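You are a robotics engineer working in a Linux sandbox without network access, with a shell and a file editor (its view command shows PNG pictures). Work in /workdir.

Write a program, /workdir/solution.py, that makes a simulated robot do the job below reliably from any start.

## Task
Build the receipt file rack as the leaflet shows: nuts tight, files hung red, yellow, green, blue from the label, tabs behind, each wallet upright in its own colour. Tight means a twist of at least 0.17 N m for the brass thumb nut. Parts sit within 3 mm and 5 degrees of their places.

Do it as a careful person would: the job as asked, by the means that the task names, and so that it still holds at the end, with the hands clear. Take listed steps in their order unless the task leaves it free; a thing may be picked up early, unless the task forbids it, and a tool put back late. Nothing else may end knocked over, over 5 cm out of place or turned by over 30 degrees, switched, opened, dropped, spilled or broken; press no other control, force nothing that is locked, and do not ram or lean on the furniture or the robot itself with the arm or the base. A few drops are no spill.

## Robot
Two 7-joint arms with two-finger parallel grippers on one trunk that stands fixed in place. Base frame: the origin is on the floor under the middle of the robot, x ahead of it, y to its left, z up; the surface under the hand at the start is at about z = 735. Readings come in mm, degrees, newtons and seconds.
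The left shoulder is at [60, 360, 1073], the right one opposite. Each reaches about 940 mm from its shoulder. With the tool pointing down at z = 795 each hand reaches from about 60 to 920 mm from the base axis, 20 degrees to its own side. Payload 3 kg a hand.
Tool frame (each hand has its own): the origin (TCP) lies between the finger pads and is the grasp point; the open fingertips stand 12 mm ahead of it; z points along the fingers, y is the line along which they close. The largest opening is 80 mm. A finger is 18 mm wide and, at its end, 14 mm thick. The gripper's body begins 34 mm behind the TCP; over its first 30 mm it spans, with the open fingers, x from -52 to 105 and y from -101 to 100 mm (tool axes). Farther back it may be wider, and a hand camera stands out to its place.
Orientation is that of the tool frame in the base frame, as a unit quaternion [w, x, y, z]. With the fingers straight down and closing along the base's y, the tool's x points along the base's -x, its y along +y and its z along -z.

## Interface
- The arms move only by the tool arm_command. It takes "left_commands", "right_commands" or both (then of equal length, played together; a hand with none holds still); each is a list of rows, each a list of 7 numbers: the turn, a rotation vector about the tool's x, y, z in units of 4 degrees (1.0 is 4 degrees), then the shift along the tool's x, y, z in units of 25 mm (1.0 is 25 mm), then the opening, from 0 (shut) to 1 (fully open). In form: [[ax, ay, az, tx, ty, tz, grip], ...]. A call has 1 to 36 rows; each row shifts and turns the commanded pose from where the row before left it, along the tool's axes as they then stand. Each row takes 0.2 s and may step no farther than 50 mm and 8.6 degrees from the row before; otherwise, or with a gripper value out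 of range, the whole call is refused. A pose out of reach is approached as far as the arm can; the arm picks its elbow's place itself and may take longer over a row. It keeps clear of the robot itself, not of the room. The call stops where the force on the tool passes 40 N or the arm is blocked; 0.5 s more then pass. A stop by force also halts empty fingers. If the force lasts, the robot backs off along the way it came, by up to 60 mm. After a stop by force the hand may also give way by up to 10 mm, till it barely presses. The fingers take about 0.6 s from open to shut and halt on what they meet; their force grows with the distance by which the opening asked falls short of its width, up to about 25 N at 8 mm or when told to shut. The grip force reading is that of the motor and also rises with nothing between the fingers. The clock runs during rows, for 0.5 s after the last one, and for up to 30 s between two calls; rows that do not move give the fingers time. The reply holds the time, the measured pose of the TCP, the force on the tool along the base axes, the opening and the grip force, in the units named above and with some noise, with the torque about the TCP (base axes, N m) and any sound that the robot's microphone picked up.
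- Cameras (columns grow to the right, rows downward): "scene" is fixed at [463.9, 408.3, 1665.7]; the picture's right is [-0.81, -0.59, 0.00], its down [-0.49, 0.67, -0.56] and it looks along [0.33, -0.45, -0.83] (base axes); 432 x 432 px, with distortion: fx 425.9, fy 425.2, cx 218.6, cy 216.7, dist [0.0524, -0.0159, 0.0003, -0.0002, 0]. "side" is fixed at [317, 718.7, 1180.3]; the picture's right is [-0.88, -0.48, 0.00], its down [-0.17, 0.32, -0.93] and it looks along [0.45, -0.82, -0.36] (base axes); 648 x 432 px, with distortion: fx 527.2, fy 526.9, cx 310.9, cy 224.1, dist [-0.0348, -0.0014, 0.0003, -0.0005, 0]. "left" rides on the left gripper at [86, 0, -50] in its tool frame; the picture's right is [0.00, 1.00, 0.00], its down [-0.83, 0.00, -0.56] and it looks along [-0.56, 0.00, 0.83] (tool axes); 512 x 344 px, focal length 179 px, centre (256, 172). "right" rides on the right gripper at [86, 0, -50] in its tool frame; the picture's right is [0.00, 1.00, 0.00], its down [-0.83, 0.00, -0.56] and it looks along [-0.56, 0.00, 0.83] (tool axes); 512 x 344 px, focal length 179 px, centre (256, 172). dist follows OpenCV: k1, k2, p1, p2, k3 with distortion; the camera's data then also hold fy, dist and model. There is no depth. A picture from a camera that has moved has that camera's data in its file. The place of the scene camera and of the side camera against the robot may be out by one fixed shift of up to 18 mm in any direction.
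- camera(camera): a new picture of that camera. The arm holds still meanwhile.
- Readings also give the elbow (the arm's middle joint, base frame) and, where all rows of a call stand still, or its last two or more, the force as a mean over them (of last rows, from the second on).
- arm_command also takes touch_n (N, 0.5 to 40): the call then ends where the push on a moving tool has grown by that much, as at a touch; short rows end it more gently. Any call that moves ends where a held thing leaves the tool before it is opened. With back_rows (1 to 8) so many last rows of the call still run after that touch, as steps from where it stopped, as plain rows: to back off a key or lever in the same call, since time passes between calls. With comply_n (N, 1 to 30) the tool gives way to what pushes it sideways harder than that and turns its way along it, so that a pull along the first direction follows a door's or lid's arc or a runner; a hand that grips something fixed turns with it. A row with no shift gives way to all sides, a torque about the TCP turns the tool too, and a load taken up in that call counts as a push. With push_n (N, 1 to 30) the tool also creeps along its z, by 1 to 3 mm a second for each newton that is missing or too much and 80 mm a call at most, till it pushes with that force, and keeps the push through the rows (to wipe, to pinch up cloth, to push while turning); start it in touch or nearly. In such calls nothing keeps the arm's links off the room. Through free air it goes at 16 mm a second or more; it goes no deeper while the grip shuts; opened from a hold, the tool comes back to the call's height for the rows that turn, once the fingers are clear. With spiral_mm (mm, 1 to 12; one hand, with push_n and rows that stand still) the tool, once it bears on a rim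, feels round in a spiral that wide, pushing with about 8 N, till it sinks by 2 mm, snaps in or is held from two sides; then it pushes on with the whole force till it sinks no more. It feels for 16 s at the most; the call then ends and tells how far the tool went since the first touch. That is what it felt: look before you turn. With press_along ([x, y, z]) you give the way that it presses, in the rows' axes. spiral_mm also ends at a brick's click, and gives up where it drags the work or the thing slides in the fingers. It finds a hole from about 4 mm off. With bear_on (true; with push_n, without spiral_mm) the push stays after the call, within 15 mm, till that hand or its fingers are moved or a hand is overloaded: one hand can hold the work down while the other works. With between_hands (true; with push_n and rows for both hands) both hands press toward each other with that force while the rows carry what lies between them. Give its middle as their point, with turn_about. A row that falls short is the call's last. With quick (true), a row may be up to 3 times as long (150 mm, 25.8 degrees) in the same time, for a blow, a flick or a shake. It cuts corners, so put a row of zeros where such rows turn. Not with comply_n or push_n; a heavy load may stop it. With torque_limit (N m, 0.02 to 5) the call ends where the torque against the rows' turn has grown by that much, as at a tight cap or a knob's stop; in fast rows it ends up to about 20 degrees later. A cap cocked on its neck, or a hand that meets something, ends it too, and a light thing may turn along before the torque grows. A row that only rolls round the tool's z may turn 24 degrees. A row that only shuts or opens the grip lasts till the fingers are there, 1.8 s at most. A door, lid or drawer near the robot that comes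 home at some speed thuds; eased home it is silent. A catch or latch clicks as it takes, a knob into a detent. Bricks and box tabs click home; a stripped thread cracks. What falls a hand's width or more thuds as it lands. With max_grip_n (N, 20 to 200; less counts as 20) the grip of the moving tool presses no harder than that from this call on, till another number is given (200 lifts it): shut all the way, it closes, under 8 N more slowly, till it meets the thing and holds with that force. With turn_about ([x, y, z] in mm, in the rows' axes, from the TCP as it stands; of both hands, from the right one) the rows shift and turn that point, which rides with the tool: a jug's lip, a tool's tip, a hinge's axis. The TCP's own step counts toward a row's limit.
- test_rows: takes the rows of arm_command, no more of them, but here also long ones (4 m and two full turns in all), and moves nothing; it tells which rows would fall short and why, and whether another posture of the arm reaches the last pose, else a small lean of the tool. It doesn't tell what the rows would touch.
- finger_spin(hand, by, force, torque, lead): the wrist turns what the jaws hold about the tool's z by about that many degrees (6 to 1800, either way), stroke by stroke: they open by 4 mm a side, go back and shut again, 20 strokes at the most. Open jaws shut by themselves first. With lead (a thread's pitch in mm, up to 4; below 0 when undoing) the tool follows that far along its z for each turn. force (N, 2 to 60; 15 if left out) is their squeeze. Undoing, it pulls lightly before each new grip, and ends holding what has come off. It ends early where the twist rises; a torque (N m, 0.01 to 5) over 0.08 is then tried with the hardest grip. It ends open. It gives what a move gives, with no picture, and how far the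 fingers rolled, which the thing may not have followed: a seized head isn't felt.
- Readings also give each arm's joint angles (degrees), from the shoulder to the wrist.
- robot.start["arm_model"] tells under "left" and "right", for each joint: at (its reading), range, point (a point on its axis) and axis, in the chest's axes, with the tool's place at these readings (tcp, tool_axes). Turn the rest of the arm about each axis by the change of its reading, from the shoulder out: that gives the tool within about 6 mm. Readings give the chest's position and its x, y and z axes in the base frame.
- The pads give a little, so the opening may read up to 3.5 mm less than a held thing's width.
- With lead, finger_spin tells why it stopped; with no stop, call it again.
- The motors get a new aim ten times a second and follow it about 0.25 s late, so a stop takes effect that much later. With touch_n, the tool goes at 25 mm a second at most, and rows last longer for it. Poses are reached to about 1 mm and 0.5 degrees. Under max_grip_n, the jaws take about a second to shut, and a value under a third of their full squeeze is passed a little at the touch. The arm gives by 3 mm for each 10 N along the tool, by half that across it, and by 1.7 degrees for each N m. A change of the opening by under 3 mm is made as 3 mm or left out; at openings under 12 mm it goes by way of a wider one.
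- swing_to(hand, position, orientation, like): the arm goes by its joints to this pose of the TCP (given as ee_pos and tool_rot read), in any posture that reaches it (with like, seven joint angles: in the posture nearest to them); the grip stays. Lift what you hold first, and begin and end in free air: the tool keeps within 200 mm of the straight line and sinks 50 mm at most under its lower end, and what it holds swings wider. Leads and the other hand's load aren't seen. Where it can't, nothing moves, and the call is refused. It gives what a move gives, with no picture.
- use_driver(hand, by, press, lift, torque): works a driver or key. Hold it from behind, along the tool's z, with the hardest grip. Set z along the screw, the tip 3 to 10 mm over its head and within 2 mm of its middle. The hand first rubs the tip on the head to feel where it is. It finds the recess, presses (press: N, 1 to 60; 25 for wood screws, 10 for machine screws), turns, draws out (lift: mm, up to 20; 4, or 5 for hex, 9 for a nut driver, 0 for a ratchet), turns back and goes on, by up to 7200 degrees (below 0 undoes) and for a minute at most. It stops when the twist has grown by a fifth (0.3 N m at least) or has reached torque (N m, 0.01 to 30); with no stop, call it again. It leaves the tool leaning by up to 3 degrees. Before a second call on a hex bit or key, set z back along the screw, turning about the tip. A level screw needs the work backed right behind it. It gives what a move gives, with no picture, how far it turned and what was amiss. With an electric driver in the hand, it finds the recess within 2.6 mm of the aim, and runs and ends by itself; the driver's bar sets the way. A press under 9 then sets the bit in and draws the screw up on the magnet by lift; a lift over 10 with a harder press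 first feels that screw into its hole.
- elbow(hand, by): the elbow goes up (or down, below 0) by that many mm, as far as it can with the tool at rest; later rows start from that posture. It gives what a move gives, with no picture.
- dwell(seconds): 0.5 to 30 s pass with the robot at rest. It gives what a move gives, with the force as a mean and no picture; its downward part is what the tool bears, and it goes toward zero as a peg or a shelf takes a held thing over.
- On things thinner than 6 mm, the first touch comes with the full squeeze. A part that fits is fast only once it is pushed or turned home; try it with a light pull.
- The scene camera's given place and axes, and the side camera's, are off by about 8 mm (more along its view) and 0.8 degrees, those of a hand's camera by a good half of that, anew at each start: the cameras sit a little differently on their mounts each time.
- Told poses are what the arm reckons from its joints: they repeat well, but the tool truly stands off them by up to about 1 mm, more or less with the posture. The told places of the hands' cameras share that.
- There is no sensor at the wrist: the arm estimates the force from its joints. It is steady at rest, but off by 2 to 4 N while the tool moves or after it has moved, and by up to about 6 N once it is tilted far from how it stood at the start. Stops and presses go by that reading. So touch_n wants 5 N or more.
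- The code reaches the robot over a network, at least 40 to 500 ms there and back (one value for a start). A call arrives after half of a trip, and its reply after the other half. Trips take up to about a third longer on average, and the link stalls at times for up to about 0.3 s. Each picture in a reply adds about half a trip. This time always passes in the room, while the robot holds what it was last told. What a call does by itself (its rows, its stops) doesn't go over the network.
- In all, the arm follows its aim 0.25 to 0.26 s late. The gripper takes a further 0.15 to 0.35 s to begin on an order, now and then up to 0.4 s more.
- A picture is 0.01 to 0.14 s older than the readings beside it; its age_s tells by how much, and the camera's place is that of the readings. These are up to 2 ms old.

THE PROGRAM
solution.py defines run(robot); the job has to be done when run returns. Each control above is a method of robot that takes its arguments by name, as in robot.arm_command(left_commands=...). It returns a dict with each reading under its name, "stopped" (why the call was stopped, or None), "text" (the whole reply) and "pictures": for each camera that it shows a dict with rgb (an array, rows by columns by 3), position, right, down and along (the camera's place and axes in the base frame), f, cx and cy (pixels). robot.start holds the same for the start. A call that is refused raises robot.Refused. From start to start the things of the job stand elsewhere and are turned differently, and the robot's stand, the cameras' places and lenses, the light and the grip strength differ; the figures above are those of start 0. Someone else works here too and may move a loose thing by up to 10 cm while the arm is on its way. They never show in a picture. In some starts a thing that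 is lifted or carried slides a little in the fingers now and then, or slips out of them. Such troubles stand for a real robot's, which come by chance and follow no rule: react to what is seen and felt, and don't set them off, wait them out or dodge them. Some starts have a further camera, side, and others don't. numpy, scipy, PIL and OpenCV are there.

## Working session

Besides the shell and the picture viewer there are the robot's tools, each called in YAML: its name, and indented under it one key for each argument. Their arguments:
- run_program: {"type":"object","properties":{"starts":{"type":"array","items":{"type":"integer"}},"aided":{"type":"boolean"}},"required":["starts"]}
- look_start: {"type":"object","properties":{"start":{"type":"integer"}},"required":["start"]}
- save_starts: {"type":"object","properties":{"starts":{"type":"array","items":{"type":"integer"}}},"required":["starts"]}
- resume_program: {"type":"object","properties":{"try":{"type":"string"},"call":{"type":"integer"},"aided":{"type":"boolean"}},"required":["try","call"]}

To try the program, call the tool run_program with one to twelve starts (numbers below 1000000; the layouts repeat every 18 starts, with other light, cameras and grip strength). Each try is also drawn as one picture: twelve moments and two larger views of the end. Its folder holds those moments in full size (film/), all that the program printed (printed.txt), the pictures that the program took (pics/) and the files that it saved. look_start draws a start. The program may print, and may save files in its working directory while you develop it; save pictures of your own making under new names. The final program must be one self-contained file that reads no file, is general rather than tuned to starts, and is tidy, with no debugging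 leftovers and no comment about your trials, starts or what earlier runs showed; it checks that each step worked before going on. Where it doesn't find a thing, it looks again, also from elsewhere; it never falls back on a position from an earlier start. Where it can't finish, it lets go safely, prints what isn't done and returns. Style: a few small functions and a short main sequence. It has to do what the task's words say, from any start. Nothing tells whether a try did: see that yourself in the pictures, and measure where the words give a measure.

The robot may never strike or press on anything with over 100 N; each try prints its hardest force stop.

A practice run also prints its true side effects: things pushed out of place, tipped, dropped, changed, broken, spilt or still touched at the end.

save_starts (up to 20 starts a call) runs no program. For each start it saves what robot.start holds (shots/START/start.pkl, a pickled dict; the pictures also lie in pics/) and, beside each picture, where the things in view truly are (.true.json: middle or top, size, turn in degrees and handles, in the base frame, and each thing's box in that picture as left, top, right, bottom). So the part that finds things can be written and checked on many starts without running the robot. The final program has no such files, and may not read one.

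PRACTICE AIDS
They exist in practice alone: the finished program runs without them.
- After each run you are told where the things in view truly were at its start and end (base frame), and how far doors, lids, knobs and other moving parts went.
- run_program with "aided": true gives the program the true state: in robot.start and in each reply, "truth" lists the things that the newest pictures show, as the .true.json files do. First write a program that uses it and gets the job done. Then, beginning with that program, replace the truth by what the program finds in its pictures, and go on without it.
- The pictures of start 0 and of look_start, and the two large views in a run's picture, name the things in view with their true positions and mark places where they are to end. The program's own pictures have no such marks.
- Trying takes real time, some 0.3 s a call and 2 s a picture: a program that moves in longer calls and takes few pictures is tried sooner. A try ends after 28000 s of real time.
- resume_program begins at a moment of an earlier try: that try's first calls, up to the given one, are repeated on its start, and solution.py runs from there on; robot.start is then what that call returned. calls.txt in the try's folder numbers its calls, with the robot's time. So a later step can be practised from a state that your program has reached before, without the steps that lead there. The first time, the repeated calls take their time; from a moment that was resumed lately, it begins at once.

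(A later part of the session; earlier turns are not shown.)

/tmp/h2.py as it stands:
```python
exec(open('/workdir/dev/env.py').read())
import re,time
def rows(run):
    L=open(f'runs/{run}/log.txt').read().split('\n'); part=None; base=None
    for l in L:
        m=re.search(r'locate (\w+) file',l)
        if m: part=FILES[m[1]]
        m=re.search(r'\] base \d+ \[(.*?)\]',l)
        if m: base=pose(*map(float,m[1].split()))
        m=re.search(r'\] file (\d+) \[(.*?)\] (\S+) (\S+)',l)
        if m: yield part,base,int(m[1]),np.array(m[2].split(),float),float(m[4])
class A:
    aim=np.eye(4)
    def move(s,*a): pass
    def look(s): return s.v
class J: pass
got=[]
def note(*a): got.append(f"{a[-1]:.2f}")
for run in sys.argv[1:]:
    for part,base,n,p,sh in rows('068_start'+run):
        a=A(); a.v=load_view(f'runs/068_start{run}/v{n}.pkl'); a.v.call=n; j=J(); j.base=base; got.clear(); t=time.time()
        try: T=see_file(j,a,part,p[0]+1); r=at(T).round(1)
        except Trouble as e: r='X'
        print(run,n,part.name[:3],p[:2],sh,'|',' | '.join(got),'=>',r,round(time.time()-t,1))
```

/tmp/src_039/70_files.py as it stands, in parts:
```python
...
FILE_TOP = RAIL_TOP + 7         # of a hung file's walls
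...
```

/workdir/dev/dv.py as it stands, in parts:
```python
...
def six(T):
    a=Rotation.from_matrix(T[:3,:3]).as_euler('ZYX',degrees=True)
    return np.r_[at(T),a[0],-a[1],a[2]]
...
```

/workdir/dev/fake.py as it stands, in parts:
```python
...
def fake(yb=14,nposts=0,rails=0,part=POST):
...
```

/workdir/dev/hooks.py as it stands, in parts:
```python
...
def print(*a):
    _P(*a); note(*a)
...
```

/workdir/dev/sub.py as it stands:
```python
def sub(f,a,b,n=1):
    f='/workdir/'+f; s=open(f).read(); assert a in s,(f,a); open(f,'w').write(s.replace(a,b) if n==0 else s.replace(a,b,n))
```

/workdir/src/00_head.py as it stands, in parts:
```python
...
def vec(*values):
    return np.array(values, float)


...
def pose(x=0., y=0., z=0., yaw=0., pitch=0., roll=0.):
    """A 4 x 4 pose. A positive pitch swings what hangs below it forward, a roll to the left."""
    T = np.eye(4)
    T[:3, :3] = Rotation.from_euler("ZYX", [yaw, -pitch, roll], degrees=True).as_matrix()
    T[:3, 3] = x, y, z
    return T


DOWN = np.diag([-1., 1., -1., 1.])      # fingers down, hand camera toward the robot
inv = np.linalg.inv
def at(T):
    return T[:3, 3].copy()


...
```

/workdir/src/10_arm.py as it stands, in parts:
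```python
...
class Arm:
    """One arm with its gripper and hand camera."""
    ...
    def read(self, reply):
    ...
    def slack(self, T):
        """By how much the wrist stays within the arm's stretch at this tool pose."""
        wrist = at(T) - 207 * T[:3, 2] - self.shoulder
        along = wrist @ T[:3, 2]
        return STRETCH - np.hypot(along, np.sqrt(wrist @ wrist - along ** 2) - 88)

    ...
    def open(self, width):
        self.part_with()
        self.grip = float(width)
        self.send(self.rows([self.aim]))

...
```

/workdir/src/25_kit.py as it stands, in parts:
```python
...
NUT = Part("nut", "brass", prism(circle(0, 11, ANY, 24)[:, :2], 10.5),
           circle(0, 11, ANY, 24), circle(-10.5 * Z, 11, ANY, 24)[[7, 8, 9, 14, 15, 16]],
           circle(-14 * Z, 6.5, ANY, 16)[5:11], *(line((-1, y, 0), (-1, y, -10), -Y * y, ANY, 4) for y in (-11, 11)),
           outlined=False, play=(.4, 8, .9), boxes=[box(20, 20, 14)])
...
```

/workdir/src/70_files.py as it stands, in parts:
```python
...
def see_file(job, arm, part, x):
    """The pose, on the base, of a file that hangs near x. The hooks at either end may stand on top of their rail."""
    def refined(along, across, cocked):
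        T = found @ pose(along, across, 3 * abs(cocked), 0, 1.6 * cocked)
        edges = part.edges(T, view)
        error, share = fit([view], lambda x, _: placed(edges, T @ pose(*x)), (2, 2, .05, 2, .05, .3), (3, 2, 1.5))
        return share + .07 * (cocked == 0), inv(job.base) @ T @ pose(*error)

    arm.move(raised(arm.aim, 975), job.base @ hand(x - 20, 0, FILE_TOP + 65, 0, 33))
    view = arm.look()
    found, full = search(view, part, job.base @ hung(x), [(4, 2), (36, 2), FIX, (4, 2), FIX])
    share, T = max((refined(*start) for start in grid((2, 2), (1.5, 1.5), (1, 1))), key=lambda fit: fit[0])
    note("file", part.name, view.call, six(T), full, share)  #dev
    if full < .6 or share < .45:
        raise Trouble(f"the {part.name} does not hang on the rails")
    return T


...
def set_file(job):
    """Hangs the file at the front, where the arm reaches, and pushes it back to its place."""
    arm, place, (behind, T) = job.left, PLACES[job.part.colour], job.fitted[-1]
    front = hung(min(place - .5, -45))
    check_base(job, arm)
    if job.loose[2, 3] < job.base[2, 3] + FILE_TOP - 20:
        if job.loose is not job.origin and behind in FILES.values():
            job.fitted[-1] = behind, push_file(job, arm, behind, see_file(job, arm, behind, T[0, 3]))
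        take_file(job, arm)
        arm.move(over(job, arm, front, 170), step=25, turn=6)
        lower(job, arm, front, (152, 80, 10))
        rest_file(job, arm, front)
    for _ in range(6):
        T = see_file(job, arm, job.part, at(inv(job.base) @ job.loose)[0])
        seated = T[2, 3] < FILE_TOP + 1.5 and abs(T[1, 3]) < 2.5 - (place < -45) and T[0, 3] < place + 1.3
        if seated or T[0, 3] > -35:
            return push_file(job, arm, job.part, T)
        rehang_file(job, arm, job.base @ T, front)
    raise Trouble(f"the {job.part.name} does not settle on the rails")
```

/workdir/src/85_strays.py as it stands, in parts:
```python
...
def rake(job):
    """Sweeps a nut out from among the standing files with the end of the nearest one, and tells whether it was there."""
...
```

```bash
cd /workdir && cat > /tmp/e.py <<'E'
exec(open('/workdir/dev/sub.py').read())
f='src/70_files.py'
sub(f,'''        return share + .07 * (cocked == 0), inv(job.base) @ T @ pose(*error)
''','''        T = inv(job.base) @ T @ pose(*error)
        return share - .03 * (abs(T[1, 3]) + abs(cocked)), T
''')
sub(f,'share < .45','share < .35')
sub(f,'''    for _ in range(6):
        T = see_file(job, arm, job.part, at(inv(job.base) @ job.loose)[0])
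        seated = T[2, 3] < FILE_TOP + 1.5 and abs(T[1, 3]) < 2.5 - (place < -45) and T[0, 3] < place + 1.3
        if seated or T[0, 3] > -35:
''','''    for allowed in vec(1.6, 1.8, 2, 2.4, 2.8) + (place > -45):
        T = see_file(job, arm, job.part, at(inv(job.base) @ job.loose)[0])
        seated = T[2, 3] < FILE_TOP + 1.5 and np.hypot(max(0, T[0, 3] - place), T[1, 3]) < allowed
        if seated or T[0, 3] > -35:
''')
E
python3 /tmp/e.py; (python3 /tmp/h2.py 113 114 116 118 > /tmp/o1 & python3 /tmp/h2.py 117 120 123 > /tmp/o2; wait); cat /tmp/o1 /tmp/o2 | sed 's/  */ /g' | cut -c1-80 | paste - - 
cat > /tmp/g.py <<'E'
exec(open('/workdir/dev/fake.py').read())
for yb,p in ((14,(680,353)),(-86,(730,240)),(64,(690,207)),(-86,(700,430))):
    job=fake(yb,part=NUT); job.loose=pose(p[0],p[1]+yb,758)
    path=[]
    _g=Arm.glide
    def g(s,*t,**k): path.extend(t); _g(s,*t,**k)
    Arm.glide=g; Arm.meets=lambda s,*a:False
    print(yb,p,rake(job),at(job.loose)); Arm.glide=_g
    for T in path: print('   ',six(T@DOWN).round(),round(job.left.slack(T)))
E
python3 /tmp/g.py
```

```text
113 702 blu [-41.29 0.67] 0.37 | 0.57 => [-43. 4. 151.9] 0.2	113 708 blu [53.19 4.98] 0.44 | 0.48 => [ 52.8 6.4 152. ] 0.2
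113 735 gre [-40.69 3.45] 0.46 | 0.55 => [-42.4 3.2 151.9] 0.2	113 748 gre [-43.67 -2.17] 0.67 | 0.68 => [-43.7 -2. 149. ] 0.2
113 761 gre [-43.72 0.44] 0.68 | 0.70 => [-43.7 0.6 149. ] 0.2	113 767 gre [17.65 1.04] 0.73 | 0.71 => [ 17.7 0.9 149. ] 0.2
113 794 yel [-42.28 1.52] 0.75 | 0.76 => [-42.2 1.2 149. ] 0.2	113 800 yel [-16.2 0.79] 0.66 | 0.76 => [-16.2 0.4 149. ] 0.2
113 827 red [-49.5 0.16] 0.64 | 0.66 => [-49.5 0. 149. ] 0.2	114 798 blu [-45.28 2.46] 0.66 | 0.57 => [-45.4 2. 149. ] 0.2
114 811 blu [-44.3 -1.62] 0.65 | 0.59 => [-44.6 -2.1 149. ] 0.2	114 817 blu [52.35 -1.11] 0.68 | 0.64 => [ 52. -1.6 149. ] 0.2
114 844 gre [-44.22 0.85] 0.6 | 0.61 => [-44.2 0.6 149. ] 0.2	114 850 gre [18.1 0.4] 0.59 | 0.61 => [ 18.1 0.1 149. ] 0.2
114 879 yel [-44.68 0.28] 0.69 | 0.68 => [-44.6 0.2 149. ] 0.2	114 885 yel [-16.21 -0.78] 0.72 | 0.70 => [-16.2 -0.9 149. ] 0.2
114 983 red [-52.08 0.25] 0.61 | 0.61 => [-52.1 0.2 149. ] 0.2	116 729 blu [-41.87 4.46] 0.41 | 0.37 => [-43.2 1.5 152. ] 0.2
116 741 blu [-44.01 1.26] 0.39 | 0.53 => [-44.6 2.7 151.9] 0.2	116 747 blu [51.23 0.26] 0.69 | 0.67 => [ 51.3 -0.2 149. ] 0.2
116 774 gre [-43.85 1.78] 0.65 | 0.60 => [-43.8 1.7 149. ] 0.2	116 780 gre [17.75 1.77] 0.6 | 0.57 => [ 17.7 1.8 149. ] 0.2
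116 807 yel [-43.47 0.8 ] 0.72 | 0.70 => [-43.4 0.5 149. ] 0.2	116 813 yel [-16.21 1.55] 0.75 | 0.72 => [-16.2 1.4 149. ] 0.2
116 840 red [-51.92 0.44] 0.59 | 0.58 => [-51.9 0.5 149. ] 0.2	118 760 blu [-44.88 0.16] 0.68 | 0.70 => [-44.9 -0. 149. ] 0.2
118 766 blu [51.57 0.31] 0.61 | 0.61 => [ 51.5 0.2 149. ] 0.2	118 794 gre [-45.82 0.29] 0.58 | 0.58 => [-45.8 0.2 149. ] 0.2
118 800 gre [16.15 0.26] 0.63 | 0.62 => [ 16.2 0.1 149. ] 0.2	118 829 yel [-44.69 0.24] 0.71 | 0.72 => [-44.6 0. 149. ] 0.2
118 835 yel [-17.85 0.02] 0.69 | 0.69 => [-17.8 -0.2 149. ] 0.2	118 863 red [-52.72 0.08] 0.57 | 0.56 => [-52.7 0.1 149. ] 0.2
118 869 red [-51.27 0.11] 0.58 | 0.58 => [-51.3 -0. 149. ] 0.2	117 826 blu [-44.47 2.79] 0.61 | 0.50 => [-44.4 2.3 149. ] 0.2
117 838 blu [-44.4 0.02] 0.6 | 0.60 => [-44.5 -0.6 149. ] 0.2	117 844 blu [51.98 -0.49] 0.57 | 0.54 => [ 52. -0.6 149. ] 0.2
117 873 gre [-42.27 -0.61] 0.59 | 0.53 => [-43.1 0.1 149. ] 0.2	117 879 gre [17.54 -0.39] 0.61 | 0.67 => [ 17.6 -0.8 149. ] 0.2
117 906 yel [-43.88 -0.23] 0.68 | 0.68 => [-43.9 -0.5 149. ] 0.2	117 912 yel [-16.36 -0.54] 0.77 | 0.73 => [-16.4 -0.7 149. ] 0.2
117 939 red [-51. -0.74] 0.69 | 0.67 => [-51. -0.8 149. ] 0.2	120 666 blu [-45.8 0.96] 0.69 | 0.71 => [-45.9 0.7 149. ] 0.2
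120 672 blu [50.63 -0.39] 0.68 | 0.68 => [ 50.6 -0.4 149. ] 0.2	120 701 gre [-46.52 0.71] 0.55 | 0.55 => [-46.6 0.8 149. ] 0.2
120 707 gre [15.86 1.59] 0.58 | 0.64 => [ 15.9 0.6 149. ] 0.2	120 736 yel [-45.3 -0.95] 0.72 | 0.68 => [-45.3 -0.9 149. ] 0.2
120 742 yel [-18.1 -1.03] 0.76 | 0.73 => [-18.1 -1. 149. ] 0.2	120 769 red [-51.3 -0.47] 0.63 | 0.61 => [-51.3 -0.3 149. ] 0.2
123 668 blu [-44.69 -0.58] 0.75 | 0.74 => [-44.7 -0.8 149. ] 0.2	123 674 blu [50.77 -0.5 ] 0.76 | 0.76 => [ 50.8 -0.5 149. ] 0.2
123 701 gre [-42.29 0.22] 0.64 | 0.62 => [-42.3 0.1 149. ] 0.2	123 707 gre [17.19 0.88] 0.58 | 0.61 => [ 17.1 0.7 149. ] 0.2
123 737 yel [-45.45 -1.09] 0.73 | 0.69 => [-45.4 -1.4 149. ] 0.2	123 743 yel [-17.18 -1.62] 0.75 | 0.70 => [-17.2 -1.6 149. ] 0.2
123 771 red [-49.74 -0.58] 0.7 | 0.69 => [-49.7 -0.5 149. ] 0.2	
14 (680, 353) True [642. 367. 758.]
    [ 780.  367. 1040.    0.   10.    0.] 102
    [780. 367. 903.   0.  10.   0.] 121
    [780. 367. 865.   0.  10.   0.] 121
    [780. 367. 865.   0.  10.   0.] 121
    [780. 375. 865.   0.  10.   0.] 121
    [730. 375. 865.   0.  10.   0.] 171
    [780. 367. 865.   0.  10.   0.] 121
    [780. 367. 863.   0.  10.   0.] 121
    [780. 367. 908.   0.  10.   0.] 121
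-86 (730, 240) True [642. 154. 758.]
    [ 780.  135. 1040.    0.   10.    0.] 67
    [780. 135. 903.   0.  10.   0.] 85
    [780. 135. 865.   0.  10.   0.] 85
    [825. 135. 865.   0.  10.   0.] 43
    [825. 162. 865.   0.  10.   0.] 50
    [730. 162. 865.   0.  10.   0.] 141
    [780. 135. 865.   0.  10.   0.] 85
    [780. 135. 863.   0.  10.   0.] 85
    [780. 135. 908.   0.  10.   0.] 85
64 (690, 207) True [642. 271. 758.]
    [ 780.  285. 1040.    0.   10.    0.] 98
    [780. 285. 903.   0.  10.   0.] 117
    [780. 285. 865.   0.  10.   0.] 117
    [785. 285. 865.   0.  10.   0.] 112
    [785. 285. 865.   0.  10.   0.] 112
    [730. 285. 865.   0.  10.   0.] 167
    [780. 285. 865.   0.  10.   0.] 117
    [780. 285. 863.   0.  10.   0.] 117
    [780. 285. 908.   0.  10.   0.] 117
-86 (700, 430) True [642. 344. 758.]
    [ 780.  333. 1040.    0.   10.    0.] 101
    [780. 333. 903.   0.  10.   0.] 121
    [780. 333. 865.   0.  10.   0.] 121
    [795. 333. 865.   0.  10.   0.] 106
    [795. 352. 865.   0.  10.   0.] 106
    [730. 352. 865.   0.  10.   0.] 171
    [780. 333. 865.   0.  10.   0.] 121
    [780. 333. 863.   0.  10.   0.] 121
    [780. 333. 908.   0.  10.   0.] 121
```

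```bash
cd /workdir && sed -i 's/share < .35/share < .25/' src/70_files.py && grep -n "share < .25" src/*.py && cat dev/cfg.py && dev/build.sh dev
```

```text
src/70_files.py:93:    if full < .6 or share < .25:
LAST=None
1979 solution.py
```

run_program:
  starts: [122,115,114,124,125,126,127,128,129,130,131,132]

```text
start 122: the program ran to its end; ended at 1634 s after 938 calls; force stops 0; side effects: none; picture: runs/069_start122/film.png
truly, at the start (base frame, mm): granite weight middle [673.0, -292.0, 759.0], turned 99.0 degrees; square post middle [720.0, -168.0, 826.0], turned -90.0 degrees; square post middle [775.0, -168.0, 826.0], turned -90.0 degrees; square post middle [830.0, -168.0, 826.0], turned -90.0 degrees; square post middle [885.0, -168.0, 826.0], turned -90.0 degrees; file rail middle [610.0, 14.0, 755.0], turned -90.0 degrees; file rail middle [657.0, 14.0, 755.0], turned -90.0 degrees; red receipt file middle [795.0, 287.0, 817.0], turned 0.0 degrees; red paper wallet middle [810.0, -283.0, 812.0], turned 0.0 degrees; yellow receipt file middle [795.0, 419.0, 817.0], turned 0.0 degrees; yellow paper wallet middle [810.0, -387.0, 812.0], turned 0.0 degrees; green receipt file middle [795.0, 221.0, 817.0], turned 0.0 degrees; green paper wallet middle [810.0, -231.0, 812.0], turned 0.0 degrees; blue receipt file middle [795.0, 353.0, 817.0], turned 0.0 degrees; blue paper wallet middle [810.0, -335.0, 812.0], turned 0.0 degrees; brass thumb nut middle [630.0, 379.0, 751.0], turned -90.0 degrees
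truly, at the end (base frame, mm): granite weight middle [802.0, 14.0, 765.0], turned -90.0 degrees; square post middle [854.0, 120.0, 832.0], turned -93.0 degrees; square post middle [690.0, 120.0, 832.0], turned -93.0 degrees; square post middle [690.0, -92.0, 832.0], turned -93.0 degrees; square post middle [854.0, -92.0, 832.0], turned -92.0 degrees; file rail middle [772.0, -92.0, 905.0], turned -179.0 degrees; file rail middle [772.0, 120.0, 905.0], turned 1.0 degrees; red receipt file middle [721.0, 15.0, 863.0], turned -90.0 degrees; red paper wallet middle [720.0, 14.0, 862.0], turned 90.0 degrees; yellow receipt file middle [755.0, 13.0, 863.0], turned -90.0 degrees; yellow paper wallet middle [756.0, 15.0, 862.0], turned 90.0 degrees; green receipt file middle [789.0, 13.0, 863.0], turned -90.0 degrees; green paper wallet middle [790.0, 13.0, 862.0], turned 90.0 degrees; blue receipt file middle [823.0, 13.0, 863.0], turned -90.0 degrees; blue paper wallet middle [823.0, 15.0, 862.0], turned 90.0 degrees; brass thumb nut middle [854.0, 120.0, 915.0], turned -84.0 degrees

start 115: the program ran to its end; ended at 2095 s after 1250 calls; force stops 0; side effects: none; picture: runs/069_start115/film.png
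truly, at the start (base frame, mm): granite weight middle [617.0, -306.0, 759.0], turned -13.0 degrees; square post middle [720.0, -168.0, 826.0], turned -90.0 degrees; square post middle [775.0, -168.0, 826.0], turned -90.0 degrees; square post middle [830.0, -168.0, 826.0], turned -90.0 degrees; square post middle [885.0, -168.0, 826.0], turned -90.0 degrees; file rail middle [610.0, 14.0, 755.0], turned -90.0 degrees; file rail middle [657.0, 14.0, 755.0], turned -90.0 degrees; red receipt file middle [795.0, 287.0, 817.0], turned 0.0 degrees; red paper wallet middle [810.0, -283.0, 812.0], turned 0.0 degrees; yellow receipt file middle [795.0, 419.0, 817.0], turned 0.0 degrees; yellow paper wallet middle [810.0, -387.0, 812.0], turned 0.0 degrees; green receipt file middle [795.0, 221.0, 817.0], turned 0.0 degrees; green paper wallet middle [810.0, -231.0, 812.0], turned 0.0 degrees; blue receipt file middle [795.0, 353.0, 817.0], turned 0.0 degrees; blue paper wallet middle [810.0, -335.0, 812.0], turned 0.0 degrees; brass thumb nut middle [630.0, 379.0, 751.0], turned -90.0 degrees
truly, at the end (base frame, mm): granite weight middle [802.0, 14.0, 765.0], turned 90.0 degrees; square post middle [854.0, 120.0, 832.0], turned -92.0 degrees; square post middle [690.0, 120.0, 832.0], turned -93.0 degrees; square post middle [691.0, -93.0, 832.0], turned 177.0 degrees; square post middle [854.0, -92.0, 832.0], turned -92.0 degrees; file rail middle [773.0, -92.0, 905.0], turned -179.0 degrees; file rail middle [772.0, 120.0, 905.0], turned 1.0 degrees; red receipt file middle [720.0, 13.0, 863.0], turned -90.0 degrees; red paper wallet middle [721.0, 13.0, 862.0], turned 90.0 degrees; yellow receipt file middle [755.0, 14.0, 863.0], turned -90.0 degrees; yellow paper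 wallet middle [756.0, 14.0, 862.0], turned 91.0 degrees; green receipt file middle [792.0, 18.0, 866.0], turned -88.0 degrees; green paper wallet middle [793.0, 16.0, 864.0], turned 92.0 degrees; blue receipt file middle [824.0, 13.0, 863.0], turned -89.0 degrees; blue paper wallet middle [825.0, 13.0, 862.0], turned 91.0 degrees; brass thumb nut middle [690.0, 120.0, 915.0], turned 178.0 degrees
the near right post: the post slipped out of the fingers
the near right nut: the nut slipped out of the fingers
the green file: the green file slipped out of the fingers
the red file: the red file slipped out of the fingers

start 114: the program ran to its end; ended at 1748 s after 920 calls; force stops 0; side effects: none; picture: runs/069_start114/film.png
truly, at the start (base frame, mm): granite weight middle [644.0, -354.0, 759.0], turned 119.0 degrees; square post middle [720.0, -168.0, 826.0], turned -90.0 degrees; square post middle [775.0, -168.0, 826.0], turned -90.0 degrees; square post middle [830.0, -168.0, 826.0], turned -90.0 degrees; square post middle [885.0, -168.0, 826.0], turned -90.0 degrees; file rail middle [610.0, 14.0, 755.0], turned -90.0 degrees; file rail middle [657.0, 14.0, 755.0], turned -90.0 degrees; red receipt file middle [795.0, 287.0, 817.0], turned 0.0 degrees; red paper wallet middle [810.0, -283.0, 812.0], turned 0.0 degrees; yellow receipt file middle [795.0, 419.0, 817.0], turned 0.0 degrees; yellow paper wallet middle [810.0, -387.0, 812.0], turned 0.0 degrees; green receipt file middle [795.0, 221.0, 817.0], turned 0.0 degrees; green paper wallet middle [810.0, -231.0, 812.0], turned 0.0 degrees; blue receipt file middle [795.0, 353.0, 817.0], turned 0.0 degrees; blue paper wallet middle [810.0, -335.0, 812.0], turned 0.0 degrees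; brass thumb nut middle [642.0, 397.0, 751.0], turned 102.0 degrees
truly, at the end (base frame, mm): granite weight middle [802.0, 12.0, 765.0], turned -90.0 degrees; square post middle [854.0, 118.0, 832.0], turned -93.0 degrees; square post middle [690.0, 118.0, 832.0], turned -93.0 degrees; square post middle [690.0, -94.0, 832.0], turned -93.0 degrees; square post middle [854.0, -94.0, 832.0], turned -92.0 degrees; file rail middle [771.0, -94.0, 905.0], turned -179.0 degrees; file rail middle [772.0, 118.0, 905.0], turned 1.0 degrees; red receipt file middle [721.0, 12.0, 863.0], turned -90.0 degrees; red paper wallet middle [721.0, 11.0, 862.0], turned 90.0 degrees; yellow receipt file middle [755.0, 12.0, 863.0], turned -90.0 degrees; yellow paper wallet middle [755.0, 12.0, 862.0], turned 90.0 degrees; green receipt file middle [789.0, 13.0, 863.0], turned -90.0 degrees; green paper wallet middle [788.0, 13.0, 862.0], turned 90.0 degrees; blue receipt file middle [822.0, 11.0, 863.0], turned -90.0 degrees; blue paper wallet middle [823.0, 12.0, 862.0], turned 90.0 degrees; brass thumb nut middle [690.0, -94.0, 915.0], turned 148.0 degrees

start 124: the program ran to its end; ended at 1599 s after 934 calls; force stops 0; side effects: none; picture: runs/069_start124/film.png
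truly, at the start (base frame, mm): granite weight middle [613.0, -387.0, 759.0], turned -24.0 degrees; square post middle [720.0, -218.0, 826.0], turned -90.0 degrees; square post middle [775.0, -218.0, 826.0], turned -90.0 degrees; square post middle [830.0, -218.0, 826.0], turned -90.0 degrees; square post middle [885.0, -218.0, 826.0], turned -90.0 degrees; file rail middle [610.0, -36.0, 755.0], turned -90.0 degrees; file rail middle [657.0, -36.0, 755.0], turned -90.0 degrees; red receipt file middle [795.0, 237.0, 817.0], turned 0.0 degrees; red paper wallet middle [810.0, -333.0, 812.0], turned 0.0 degrees; yellow receipt file middle [795.0, 369.0, 817.0], turned 0.0 degrees; yellow paper wallet middle [810.0, -437.0, 812.0], turned 0.0 degrees; green receipt file middle [795.0, 171.0, 817.0], turned 0.0 degrees; green paper wallet middle [810.0, -281.0, 812.0], turned 0.0 degrees; blue receipt file middle [795.0, 303.0, 817.0], turned 0.0 degrees; blue paper wallet middle [810.0, -385.0, 812.0], turned 0.0 degrees; brass thumb nut middle [630.0, 329.0, 751.0], turned -90.0 degrees
truly, at the end (base frame, mm): granite weight middle [802.0, -37.0, 765.0], turned 90.0 degrees; square post middle [855.0, 69.0, 832.0], turned -92.0 degrees; square post middle [691.0, 70.0, 832.0], turned -93.0 degrees; square post middle [690.0, -142.0, 832.0], turned -93.0 degrees; square post middle [854.0, -143.0, 832.0], turned -92.0 degrees; file rail middle [771.0, -142.0, 905.0], turned -179.0 degrees; file rail middle [772.0, 70.0, 905.0], turned 1.0 degrees; red receipt file middle [722.0, -37.0, 863.0], turned -90.0 degrees; red paper wallet middle [721.0, -37.0, 862.0], turned 90.0 degrees; yellow receipt file middle [756.0, -36.0, 863.0], turned -90.0 degrees; yellow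 paper wallet middle [756.0, -37.0, 862.0], turned 90.0 degrees; green receipt file middle [789.0, -36.0, 863.0], turned -90.0 degrees; green paper wallet middle [790.0, -38.0, 862.0], turned 90.0 degrees; blue receipt file middle [823.0, -36.0, 863.0], turned -90.0 degrees; blue paper wallet middle [822.0, -38.0, 862.0], turned 90.0 degrees; brass thumb nut middle [691.0, 70.0, 915.0], turned -94.0 degrees

start 125: the program ran to its end; ended at 1692 s after 926 calls; force stops 0; side effects: none; picture: runs/069_start125/film.png
truly, at the start (base frame, mm): granite weight middle [626.0, -394.0, 759.0], turned 60.0 degrees; square post middle [720.0, -218.0, 826.0], turned -90.0 degrees; square post middle [775.0, -218.0, 826.0], turned -90.0 degrees; square post middle [830.0, -218.0, 826.0], turned -90.0 degrees; square post middle [885.0, -218.0, 826.0], turned -90.0 degrees; file rail middle [610.0, -36.0, 755.0], turned -90.0 degrees; file rail middle [657.0, -36.0, 755.0], turned -90.0 degrees; red receipt file middle [795.0, 237.0, 817.0], turned 0.0 degrees; red paper wallet middle [810.0, -333.0, 812.0], turned 0.0 degrees; yellow receipt file middle [795.0, 369.0, 817.0], turned 0.0 degrees; yellow paper wallet middle [810.0, -437.0, 812.0], turned 0.0 degrees; green receipt file middle [795.0, 171.0, 817.0], turned 0.0 degrees; green paper wallet middle [810.0, -281.0, 812.0], turned 0.0 degrees; blue receipt file middle [795.0, 303.0, 817.0], turned 0.0 degrees; blue paper wallet middle [810.0, -385.0, 812.0], turned 0.0 degrees; brass thumb nut middle [610.0, 324.0, 751.0], turned -97.0 degrees
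truly, at the end (base frame, mm): granite weight middle [803.0, -39.0, 765.0], turned 90.0 degrees; square post middle [854.0, 68.0, 832.0], turned -93.0 degrees; square post middle [690.0, 68.0, 832.0], turned -93.0 degrees; square post middle [690.0, -144.0, 832.0], turned -93.0 degrees; square post middle [854.0, -144.0, 832.0], turned -92.0 degrees; file rail middle [771.0, -144.0, 905.0], turned -179.0 degrees; file rail middle [772.0, 68.0, 905.0], turned 0.0 degrees; red receipt file middle [721.0, -39.0, 863.0], turned -90.0 degrees; red paper wallet middle [720.0, -38.0, 862.0], turned 90.0 degrees; yellow receipt file middle [755.0, -40.0, 863.0], turned -90.0 degrees; yellow paper wallet middle [754.0, -39.0, 862.0], turned 90.0 degrees; green receipt file middle [789.0, -38.0, 863.0], turned -90.0 degrees; green paper wallet middle [789.0, -40.0, 862.0], turned 90.0 degrees; blue receipt file middle [823.0, -40.0, 863.0], turned -90.0 degrees; blue paper wallet middle [823.0, -40.0, 862.0], turned 90.0 degrees; brass thumb nut middle [690.0, 68.0, 915.0], turned -101.0 degrees

start 126: the program ran to its end; ended at 1870 s after 940 calls; force stops 0; side effects: none; picture: runs/069_start126/film.png
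truly, at the start (base frame, mm): granite weight middle [614.0, -413.0, 759.0], turned -114.0 degrees; square post middle [720.0, -268.0, 826.0], turned -90.0 degrees; square post middle [775.0, -268.0, 826.0], turned -90.0 degrees; square post middle [830.0, -268.0, 826.0], turned -90.0 degrees; square post middle [885.0, -268.0, 826.0], turned -90.0 degrees; file rail middle [610.0, -86.0, 755.0], turned -90.0 degrees; file rail middle [657.0, -86.0, 755.0], turned -90.0 degrees; red receipt file middle [795.0, 187.0, 817.0], turned 0.0 degrees; red paper wallet middle [810.0, -383.0, 812.0], turned 0.0 degrees; yellow receipt file middle [795.0, 319.0, 817.0], turned 0.0 degrees; yellow paper wallet middle [810.0, -487.0, 812.0], turned 0.0 degrees; green receipt file middle [795.0, 121.0, 817.0], turned 0.0 degrees; green paper wallet middle [810.0, -331.0, 812.0], turned 0.0 degrees; blue receipt file middle [795.0, 253.0, 817.0], turned 0.0 degrees; blue paper wallet middle [810.0, -435.0, 812.0], turned 0.0 degrees; brass thumb nut middle [630.0, 279.0, 751.0], turned -90.0 degrees
truly, at the end (base frame, mm): granite weight middle [802.0, -87.0, 765.0], turned -90.0 degrees; square post middle [855.0, 18.0, 832.0], turned -93.0 degrees; square post middle [691.0, 19.0, 832.0], turned -93.0 degrees; square post middle [690.0, -193.0, 832.0], turned -93.0 degrees; square post middle [853.0, -194.0, 832.0], turned -92.0 degrees; file rail middle [771.0, -193.0, 905.0], turned -180.0 degrees; file rail middle [774.0, 18.0, 905.0], turned 0.0 degrees; red receipt file middle [721.0, -87.0, 863.0], turned -90.0 degrees; red paper wallet middle [722.0, -87.0, 862.0], turned 90.0 degrees; yellow receipt file middle [756.0, -87.0, 863.0], turned -90.0 degrees;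 yellow paper wallet middle [755.0, -86.0, 862.0], turned 90.0 degrees; green receipt file middle [789.0, -86.0, 863.0], turned -90.0 degrees; green paper wallet middle [790.0, -87.0, 862.0], turned 89.0 degrees; blue receipt file middle [823.0, -86.0, 863.0], turned -90.0 degrees; blue paper wallet middle [824.0, -87.0, 862.0], turned 90.0 degrees; brass thumb nut middle [855.0, 18.0, 915.0], turned -141.0 degrees
the near left nut: the nut is not in sight

start 127: the program ran to its end; ended at 507 s after 335 calls; force stops 0; side effects: none; picture: runs/069_start127/film.png
truly, at the start (base frame, mm): granite weight middle [612.0, -281.0, 759.0], turned 171.0 degrees; square post middle [720.0, -168.0, 826.0], turned -90.0 degrees; square post middle [775.0, -168.0, 826.0], turned -90.0 degrees; square post middle [830.0, -168.0, 826.0], turned -90.0 degrees; square post middle [885.0, -168.0, 826.0], turned -90.0 degrees; file rail middle [610.0, 14.0, 755.0], turned -90.0 degrees; file rail middle [657.0, 14.0, 755.0], turned -90.0 degrees; red receipt file middle [795.0, 287.0, 817.0], turned 0.0 degrees; red paper wallet middle [810.0, -283.0, 812.0], turned 0.0 degrees; yellow receipt file middle [795.0, 419.0, 817.0], turned 0.0 degrees; yellow paper wallet middle [810.0, -387.0, 812.0], turned 0.0 degrees; green receipt file middle [795.0, 221.0, 817.0], turned 0.0 degrees; green paper wallet middle [810.0, -231.0, 812.0], turned 0.0 degrees; blue receipt file middle [795.0, 353.0, 817.0], turned 0.0 degrees; blue paper wallet middle [810.0, -335.0, 812.0], turned 0.0 degrees; brass thumb nut middle [630.0, 379.0, 751.0], turned -90.0 degrees
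truly, at the end (base frame, mm): granite weight middle [801.0, 11.0, 765.0], turned -90.0 degrees; square post middle [854.0, 117.0, 832.0], turned -90.0 degrees; square post middle [851.0, -212.0, 750.0], turned 173.0 degrees; square post middle [830.0, -168.0, 826.0], turned -90.0 degrees; square post middle [885.0, -168.0, 826.0], turned -90.0 degrees; file rail middle [610.0, 14.0, 755.0], turned -90.0 degrees; file rail middle [657.0, 14.0, 755.0], turned -90.0 degrees; red receipt file middle [795.0, 287.0, 817.0], turned 0.0 degrees; red paper wallet middle [810.0, -283.0, 812.0], turned 0.0 degrees; yellow receipt file middle [795.0, 419.0, 817.0], turned 0.0 degrees; yellow paper wallet middle [810.0, -387.0, 812.0], turned 0.0 degrees; green receipt file middle [795.0, 221.0, 817.0], turned 0.0 degrees; green paper wallet middle [810.0, -240.0, 812.0], turned 0.0 degrees; blue receipt file middle [795.0, 353.0, 817.0], turned 0.0 degrees; blue paper wallet middle [810.0, -335.0, 812.0], turned 0.0 degrees; brass thumb nut middle [630.0, 379.0, 751.0], turned -90.0 degrees
the near left post: the post slipped out of the fingers
the near left post: the post lies where the hands cannot get at it
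the near left post: the post lies where the hands cannot get at it
the near left post: the post is nowhere in sight
the near left post: the post lies where the hands cannot get at it
the near left post: the post lies where the hands cannot get at it
the near left post: the post lies where the hands cannot get at it
the near left post: no place is free to look from
the near left post: the post lies where the hands cannot get at it
NOT DONE the near left post

start 128: the program ran to its end; ended at 2183 s after 1333 calls; force stops 0; side effects: none; picture: runs/069_start128/film.png
truly, at the start (base frame, mm): granite weight middle [663.0, -397.0, 759.0], turned -99.0 degrees; square post middle [720.0, -268.0, 826.0], turned -90.0 degrees; square post middle [775.0, -268.0, 826.0], turned -90.0 degrees; square post middle [830.0, -268.0, 826.0], turned -90.0 degrees; square post middle [885.0, -268.0, 826.0], turned -90.0 degrees; file rail middle [610.0, -86.0, 755.0], turned -90.0 degrees; file rail middle [657.0, -86.0, 755.0], turned -90.0 degrees; red receipt file middle [795.0, 187.0, 817.0], turned 0.0 degrees; red paper wallet middle [810.0, -383.0, 812.0], turned 0.0 degrees; yellow receipt file middle [795.0, 319.0, 817.0], turned 0.0 degrees; yellow paper wallet middle [810.0, -487.0, 812.0], turned 0.0 degrees; green receipt file middle [795.0, 121.0, 817.0], turned 0.0 degrees; green paper wallet middle [810.0, -331.0, 812.0], turned 0.0 degrees; blue receipt file middle [795.0, 253.0, 817.0], turned 0.0 degrees; blue paper wallet middle [810.0, -435.0, 812.0], turned 0.0 degrees; brass thumb nut middle [639.0, 283.0, 751.0], turned -100.0 degrees
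truly, at the end (base frame, mm): granite weight middle [802.0, -87.0, 765.0], turned 90.0 degrees; square post middle [854.0, 19.0, 832.0], turned -93.0 degrees; square post middle [690.0, 19.0, 832.0], turned -93.0 degrees; square post middle [690.0, -193.0, 832.0], turned -93.0 degrees; square post middle [854.0, -193.0, 832.0], turned 88.0 degrees; file rail middle [771.0, -193.0, 905.0], turned -179.0 degrees; file rail middle [773.0, 19.0, 905.0], turned 1.0 degrees; red receipt file middle [720.0, -87.0, 863.0], turned -90.0 degrees; red paper wallet middle [721.0, -86.0, 862.0], turned 90.0 degrees; yellow receipt file middle [755.0, -88.0, 863.0], turned -91.0 degrees; yellow paper wallet middle [755.0, -87.0, 862.0], turned 90.0 degrees; green receipt file middle [788.0, -87.0, 863.0], turned -90.0 degrees; green paper wallet middle [789.0, -87.0, 862.0], turned 90.0 degrees; blue receipt file middle [823.0, -87.0, 863.0], turned -90.0 degrees; blue paper wallet middle [822.0, -86.0, 862.0], turned 90.0 degrees; brass thumb nut middle [690.0, 19.0, 915.0], turned -97.0 degrees
the weight: the weight cannot be got at
the weight: the right hand met something on its way
the weight: the weight slipped out of the fingers
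the far right post: the post slipped out of the fingers
the near left nut: the grip closed to 0.0 mm on a part of 22 mm
the far right nut: the nut slipped out of the fingers

start 129: the program ran to its end; ended at 1931 s after 944 calls; force stops 0; side effects: none; picture: runs/069_start129/film.png
truly, at the start (base frame, mm): granite weight middle [672.0, -371.0, 759.0], turned -108.0 degrees; square post middle [720.0, -168.0, 826.0], turned -90.0 degrees; square post middle [775.0, -168.0, 826.0], turned -90.0 degrees; square post middle [830.0, -168.0, 826.0], turned -90.0 degrees; square post middle [885.0, -168.0, 826.0], turned -90.0 degrees; file rail middle [610.0, 14.0, 755.0], turned -90.0 degrees; file rail middle [657.0, 14.0, 755.0], turned -90.0 degrees; red receipt file middle [795.0, 287.0, 817.0], turned 0.0 degrees; red paper wallet middle [810.0, -283.0, 812.0], turned 0.0 degrees; yellow receipt file middle [795.0, 419.0, 817.0], turned 0.0 degrees; yellow paper wallet middle [810.0, -387.0, 812.0], turned 0.0 degrees; green receipt file middle [795.0, 221.0, 817.0], turned 0.0 degrees; green paper wallet middle [810.0, -231.0, 812.0], turned 0.0 degrees; blue receipt file middle [795.0, 353.0, 817.0], turned 0.0 degrees; blue paper wallet middle [810.0, -335.0, 812.0], turned 0.0 degrees; brass thumb nut middle [630.0, 379.0, 751.0], turned -90.0 degrees
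truly, at the end (base frame, mm): granite weight middle [803.0, 12.0, 765.0], turned -90.0 degrees; square post middle [854.0, 117.0, 832.0], turned -93.0 degrees; square post middle [690.0, 117.0, 832.0], turned -93.0 degrees; square post middle [690.0, -95.0, 832.0], turned -93.0 degrees; square post middle [854.0, -95.0, 832.0], turned -92.0 degrees; file rail middle [771.0, -95.0, 905.0], turned -179.0 degrees; file rail middle [773.0, 117.0, 905.0], turned 1.0 degrees; red receipt file middle [722.0, 10.0, 863.0], turned -90.0 degrees; red paper wallet middle [721.0, 10.0, 862.0], turned 90.0 degrees; yellow receipt file middle [755.0, 12.0, 863.0], turned -90.0 degrees; yellow paper wallet middle [754.0, 11.0, 862.0], turned 90.0 degrees; green receipt file middle [788.0, 11.0, 863.0], turned -90.0 degrees; green paper wallet middle [788.0, 10.0, 862.0], turned 90.0 degrees; blue receipt file middle [822.0, 12.0, 863.0], turned -89.0 degrees; blue paper wallet middle [823.0, 9.0, 862.0], turned 90.0 degrees; brass thumb nut middle [854.0, -95.0, 915.0], turned -53.0 degrees

start 130: the program ran to its end; ended at 1955 s after 938 calls; force stops 0; side effects: none; picture: runs/069_start130/film.png
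truly, at the start (base frame, mm): granite weight middle [645.0, -433.0, 759.0], turned -115.0 degrees; square post middle [720.0, -218.0, 826.0], turned -90.0 degrees; square post middle [775.0, -218.0, 826.0], turned -90.0 degrees; square post middle [830.0, -218.0, 826.0], turned -90.0 degrees; square post middle [885.0, -218.0, 826.0], turned -90.0 degrees; file rail middle [610.0, -36.0, 755.0], turned -90.0 degrees; file rail middle [657.0, -36.0, 755.0], turned -90.0 degrees; red receipt file middle [795.0, 237.0, 817.0], turned 0.0 degrees; red paper wallet middle [810.0, -333.0, 812.0], turned 0.0 degrees; yellow receipt file middle [795.0, 369.0, 817.0], turned 0.0 degrees; yellow paper wallet middle [810.0, -437.0, 812.0], turned 0.0 degrees; green receipt file middle [795.0, 171.0, 817.0], turned 0.0 degrees; green paper wallet middle [810.0, -281.0, 812.0], turned 0.0 degrees; blue receipt file middle [795.0, 303.0, 817.0], turned 0.0 degrees; blue paper wallet middle [810.0, -385.0, 812.0], turned 0.0 degrees; brass thumb nut middle [630.0, 329.0, 751.0], turned -90.0 degrees
truly, at the end (base frame, mm): granite weight middle [802.0, -38.0, 765.0], turned -90.0 degrees; square post middle [855.0, 67.0, 832.0], turned -93.0 degrees; square post middle [691.0, 68.0, 832.0], turned -93.0 degrees; square post middle [690.0, -144.0, 832.0], turned -93.0 degrees; square post middle [854.0, -145.0, 832.0], turned -92.0 degrees; file rail middle [771.0, -144.0, 905.0], turned -180.0 degrees; file rail middle [773.0, 68.0, 905.0], turned 0.0 degrees; red receipt file middle [721.0, -38.0, 863.0], turned -90.0 degrees; red paper wallet middle [721.0, -39.0, 862.0], turned 90.0 degrees; yellow receipt file middle [755.0, -38.0, 863.0], turned -90.0 degrees;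 yellow paper wallet middle [755.0, -39.0, 862.0], turned 90.0 degrees; green receipt file middle [788.0, -39.0, 863.0], turned -91.0 degrees; green paper wallet middle [789.0, -39.0, 862.0], turned 90.0 degrees; blue receipt file middle [823.0, -39.0, 863.0], turned -91.0 degrees; blue paper wallet middle [824.0, -40.0, 862.0], turned 89.0 degrees; brass thumb nut middle [854.0, -145.0, 915.0], turned -57.0 degrees
the green wallet: the green wallet slipped out of the fingers

start 131: the program ran to its end; ended at 2202 s after 1214 calls; force stops 0; side effects: none; picture: runs/069_start131/film.png
truly, at the start (base frame, mm): granite weight middle [626.0, -325.0, 759.0], turned 152.0 degrees; square post middle [720.0, -168.0, 826.0], turned -90.0 degrees; square post middle [775.0, -168.0, 826.0], turned -90.0 degrees; square post middle [830.0, -168.0, 826.0], turned -90.0 degrees; square post middle [885.0, -168.0, 826.0], turned -90.0 degrees; file rail middle [610.0, 14.0, 755.0], turned -90.0 degrees; file rail middle [657.0, 14.0, 755.0], turned -90.0 degrees; red receipt file middle [795.0, 287.0, 817.0], turned 0.0 degrees; red paper wallet middle [810.0, -283.0, 812.0], turned 0.0 degrees; yellow receipt file middle [795.0, 419.0, 817.0], turned 0.0 degrees; yellow paper wallet middle [810.0, -387.0, 812.0], turned 0.0 degrees; green receipt file middle [795.0, 221.0, 817.0], turned 0.0 degrees; green paper wallet middle [810.0, -231.0, 812.0], turned 0.0 degrees; blue receipt file middle [795.0, 353.0, 817.0], turned 0.0 degrees; blue paper wallet middle [810.0, -335.0, 812.0], turned 0.0 degrees; brass thumb nut middle [630.0, 379.0, 751.0], turned -90.0 degrees
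truly, at the end (base frame, mm): granite weight middle [802.0, 11.0, 765.0], turned -90.0 degrees; square post middle [855.0, 117.0, 832.0], turned -91.0 degrees; square post middle [691.0, 117.0, 832.0], turned -92.0 degrees; square post middle [690.0, -95.0, 832.0], turned -93.0 degrees; square post middle [854.0, -95.0, 832.0], turned -92.0 degrees; file rail middle [771.0, -95.0, 905.0], turned -180.0 degrees; file rail middle [772.0, 117.0, 905.0], turned 1.0 degrees; red receipt file middle [721.0, 11.0, 863.0], turned -90.0 degrees; red paper wallet middle [721.0, 11.0, 862.0], turned 90.0 degrees; yellow receipt file middle [755.0, 11.0, 863.0], turned -90.0 degrees; yellow paper wallet middle [756.0, 9.0, 862.0], turned 90.0 degrees; green receipt file middle [789.0, 10.0, 863.0], turned -90.0 degrees; green paper wallet middle [789.0, 11.0, 862.0], turned 90.0 degrees; blue receipt file middle [824.0, 10.0, 863.0], turned -90.0 degrees; blue paper wallet middle [824.0, 11.0, 862.0], turned 90.0 degrees; brass thumb nut middle [691.0, 117.0, 915.0], turned -84.0 degrees
the far right nut: the nut slipped out of the fingers
the far right nut: the nut is not in sight
the near right nut: the nut lies where the fingers have no room
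the red wallet: the red wallet slipped out of the fingers
the yellow wallet: the yellow wallet slipped out of the fingers

start 132: the program ran to its end; ended at 777 s after 488 calls; force stops 0; side effects: none; picture: runs/069_start132/film.png
truly, at the start (base frame, mm): granite weight middle [644.0, -354.0, 759.0], turned 119.0 degrees; square post middle [720.0, -168.0, 826.0], turned -90.0 degrees; square post middle [775.0, -168.0, 826.0], turned -90.0 degrees; square post middle [830.0, -168.0, 826.0], turned -90.0 degrees; square post middle [885.0, -168.0, 826.0], turned -90.0 degrees; file rail middle [610.0, 14.0, 755.0], turned -90.0 degrees; file rail middle [657.0, 14.0, 755.0], turned -90.0 degrees; red receipt file middle [795.0, 287.0, 817.0], turned 0.0 degrees; red paper wallet middle [810.0, -283.0, 812.0], turned 0.0 degrees; yellow receipt file middle [795.0, 419.0, 817.0], turned 0.0 degrees; yellow paper wallet middle [810.0, -387.0, 812.0], turned 0.0 degrees; green receipt file middle [795.0, 221.0, 817.0], turned 0.0 degrees; green paper wallet middle [810.0, -231.0, 812.0], turned 0.0 degrees; blue receipt file middle [795.0, 353.0, 817.0], turned 0.0 degrees; blue paper wallet middle [810.0, -335.0, 812.0], turned 0.0 degrees; brass thumb nut middle [642.0, 397.0, 751.0], turned 102.0 degrees
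truly, at the end (base frame, mm): granite weight middle [802.0, 14.0, 765.0], turned -90.0 degrees; square post middle [854.0, 119.0, 832.0], turned -92.0 degrees; square post middle [691.0, 120.0, 832.0], turned -93.0 degrees; square post middle [690.0, -92.0, 832.0], turned -90.0 degrees; square post middle [854.0, -93.0, 832.0], turned -90.0 degrees; file rail middle [773.0, -92.0, 905.0], turned 180.0 degrees; file rail middle [772.0, 119.0, 905.0], turned 1.0 degrees; red receipt file middle [795.0, 287.0, 817.0], turned 0.0 degrees; red paper wallet middle [810.0, -283.0, 812.0], turned 0.0 degrees; yellow receipt file middle [795.0, 419.0, 817.0], turned 0.0 degrees; yellow paper wallet middle [810.0, -387.0, 812.0], turned 0.0 degrees; green receipt file middle [795.0, 221.0, 817.0], turned 0.0 degrees; green paper wallet middle [810.0, -231.0, 812.0], turned 0.0 degrees; blue receipt file middle [795.0, 353.0, 817.0], turned 0.0 degrees; blue paper wallet middle [810.0, -335.0, 812.0], turned 0.0 degrees; brass thumb nut middle [610.0, 15.0, 751.0], turned 103.0 degrees
the far right nut: the left arm cannot reach that far
the far right nut: the left arm cannot reach that far
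the far right nut: the left arm cannot reach that far
the far right nut: the left arm cannot reach that far
the far right nut: the left arm cannot reach that far
the far right nut: the left arm cannot reach that far
the far right nut: the left arm cannot reach that far
the far right nut: the left arm cannot reach that far
the far right nut: the left arm cannot reach that far
NOT DONE the far right nut
taking the hands away: the left arm cannot reach that far
taking the hands away: the left arm cannot reach that far
taking the hands away: the left arm cannot reach that far
taking the hands away: the left arm cannot reach that far
```

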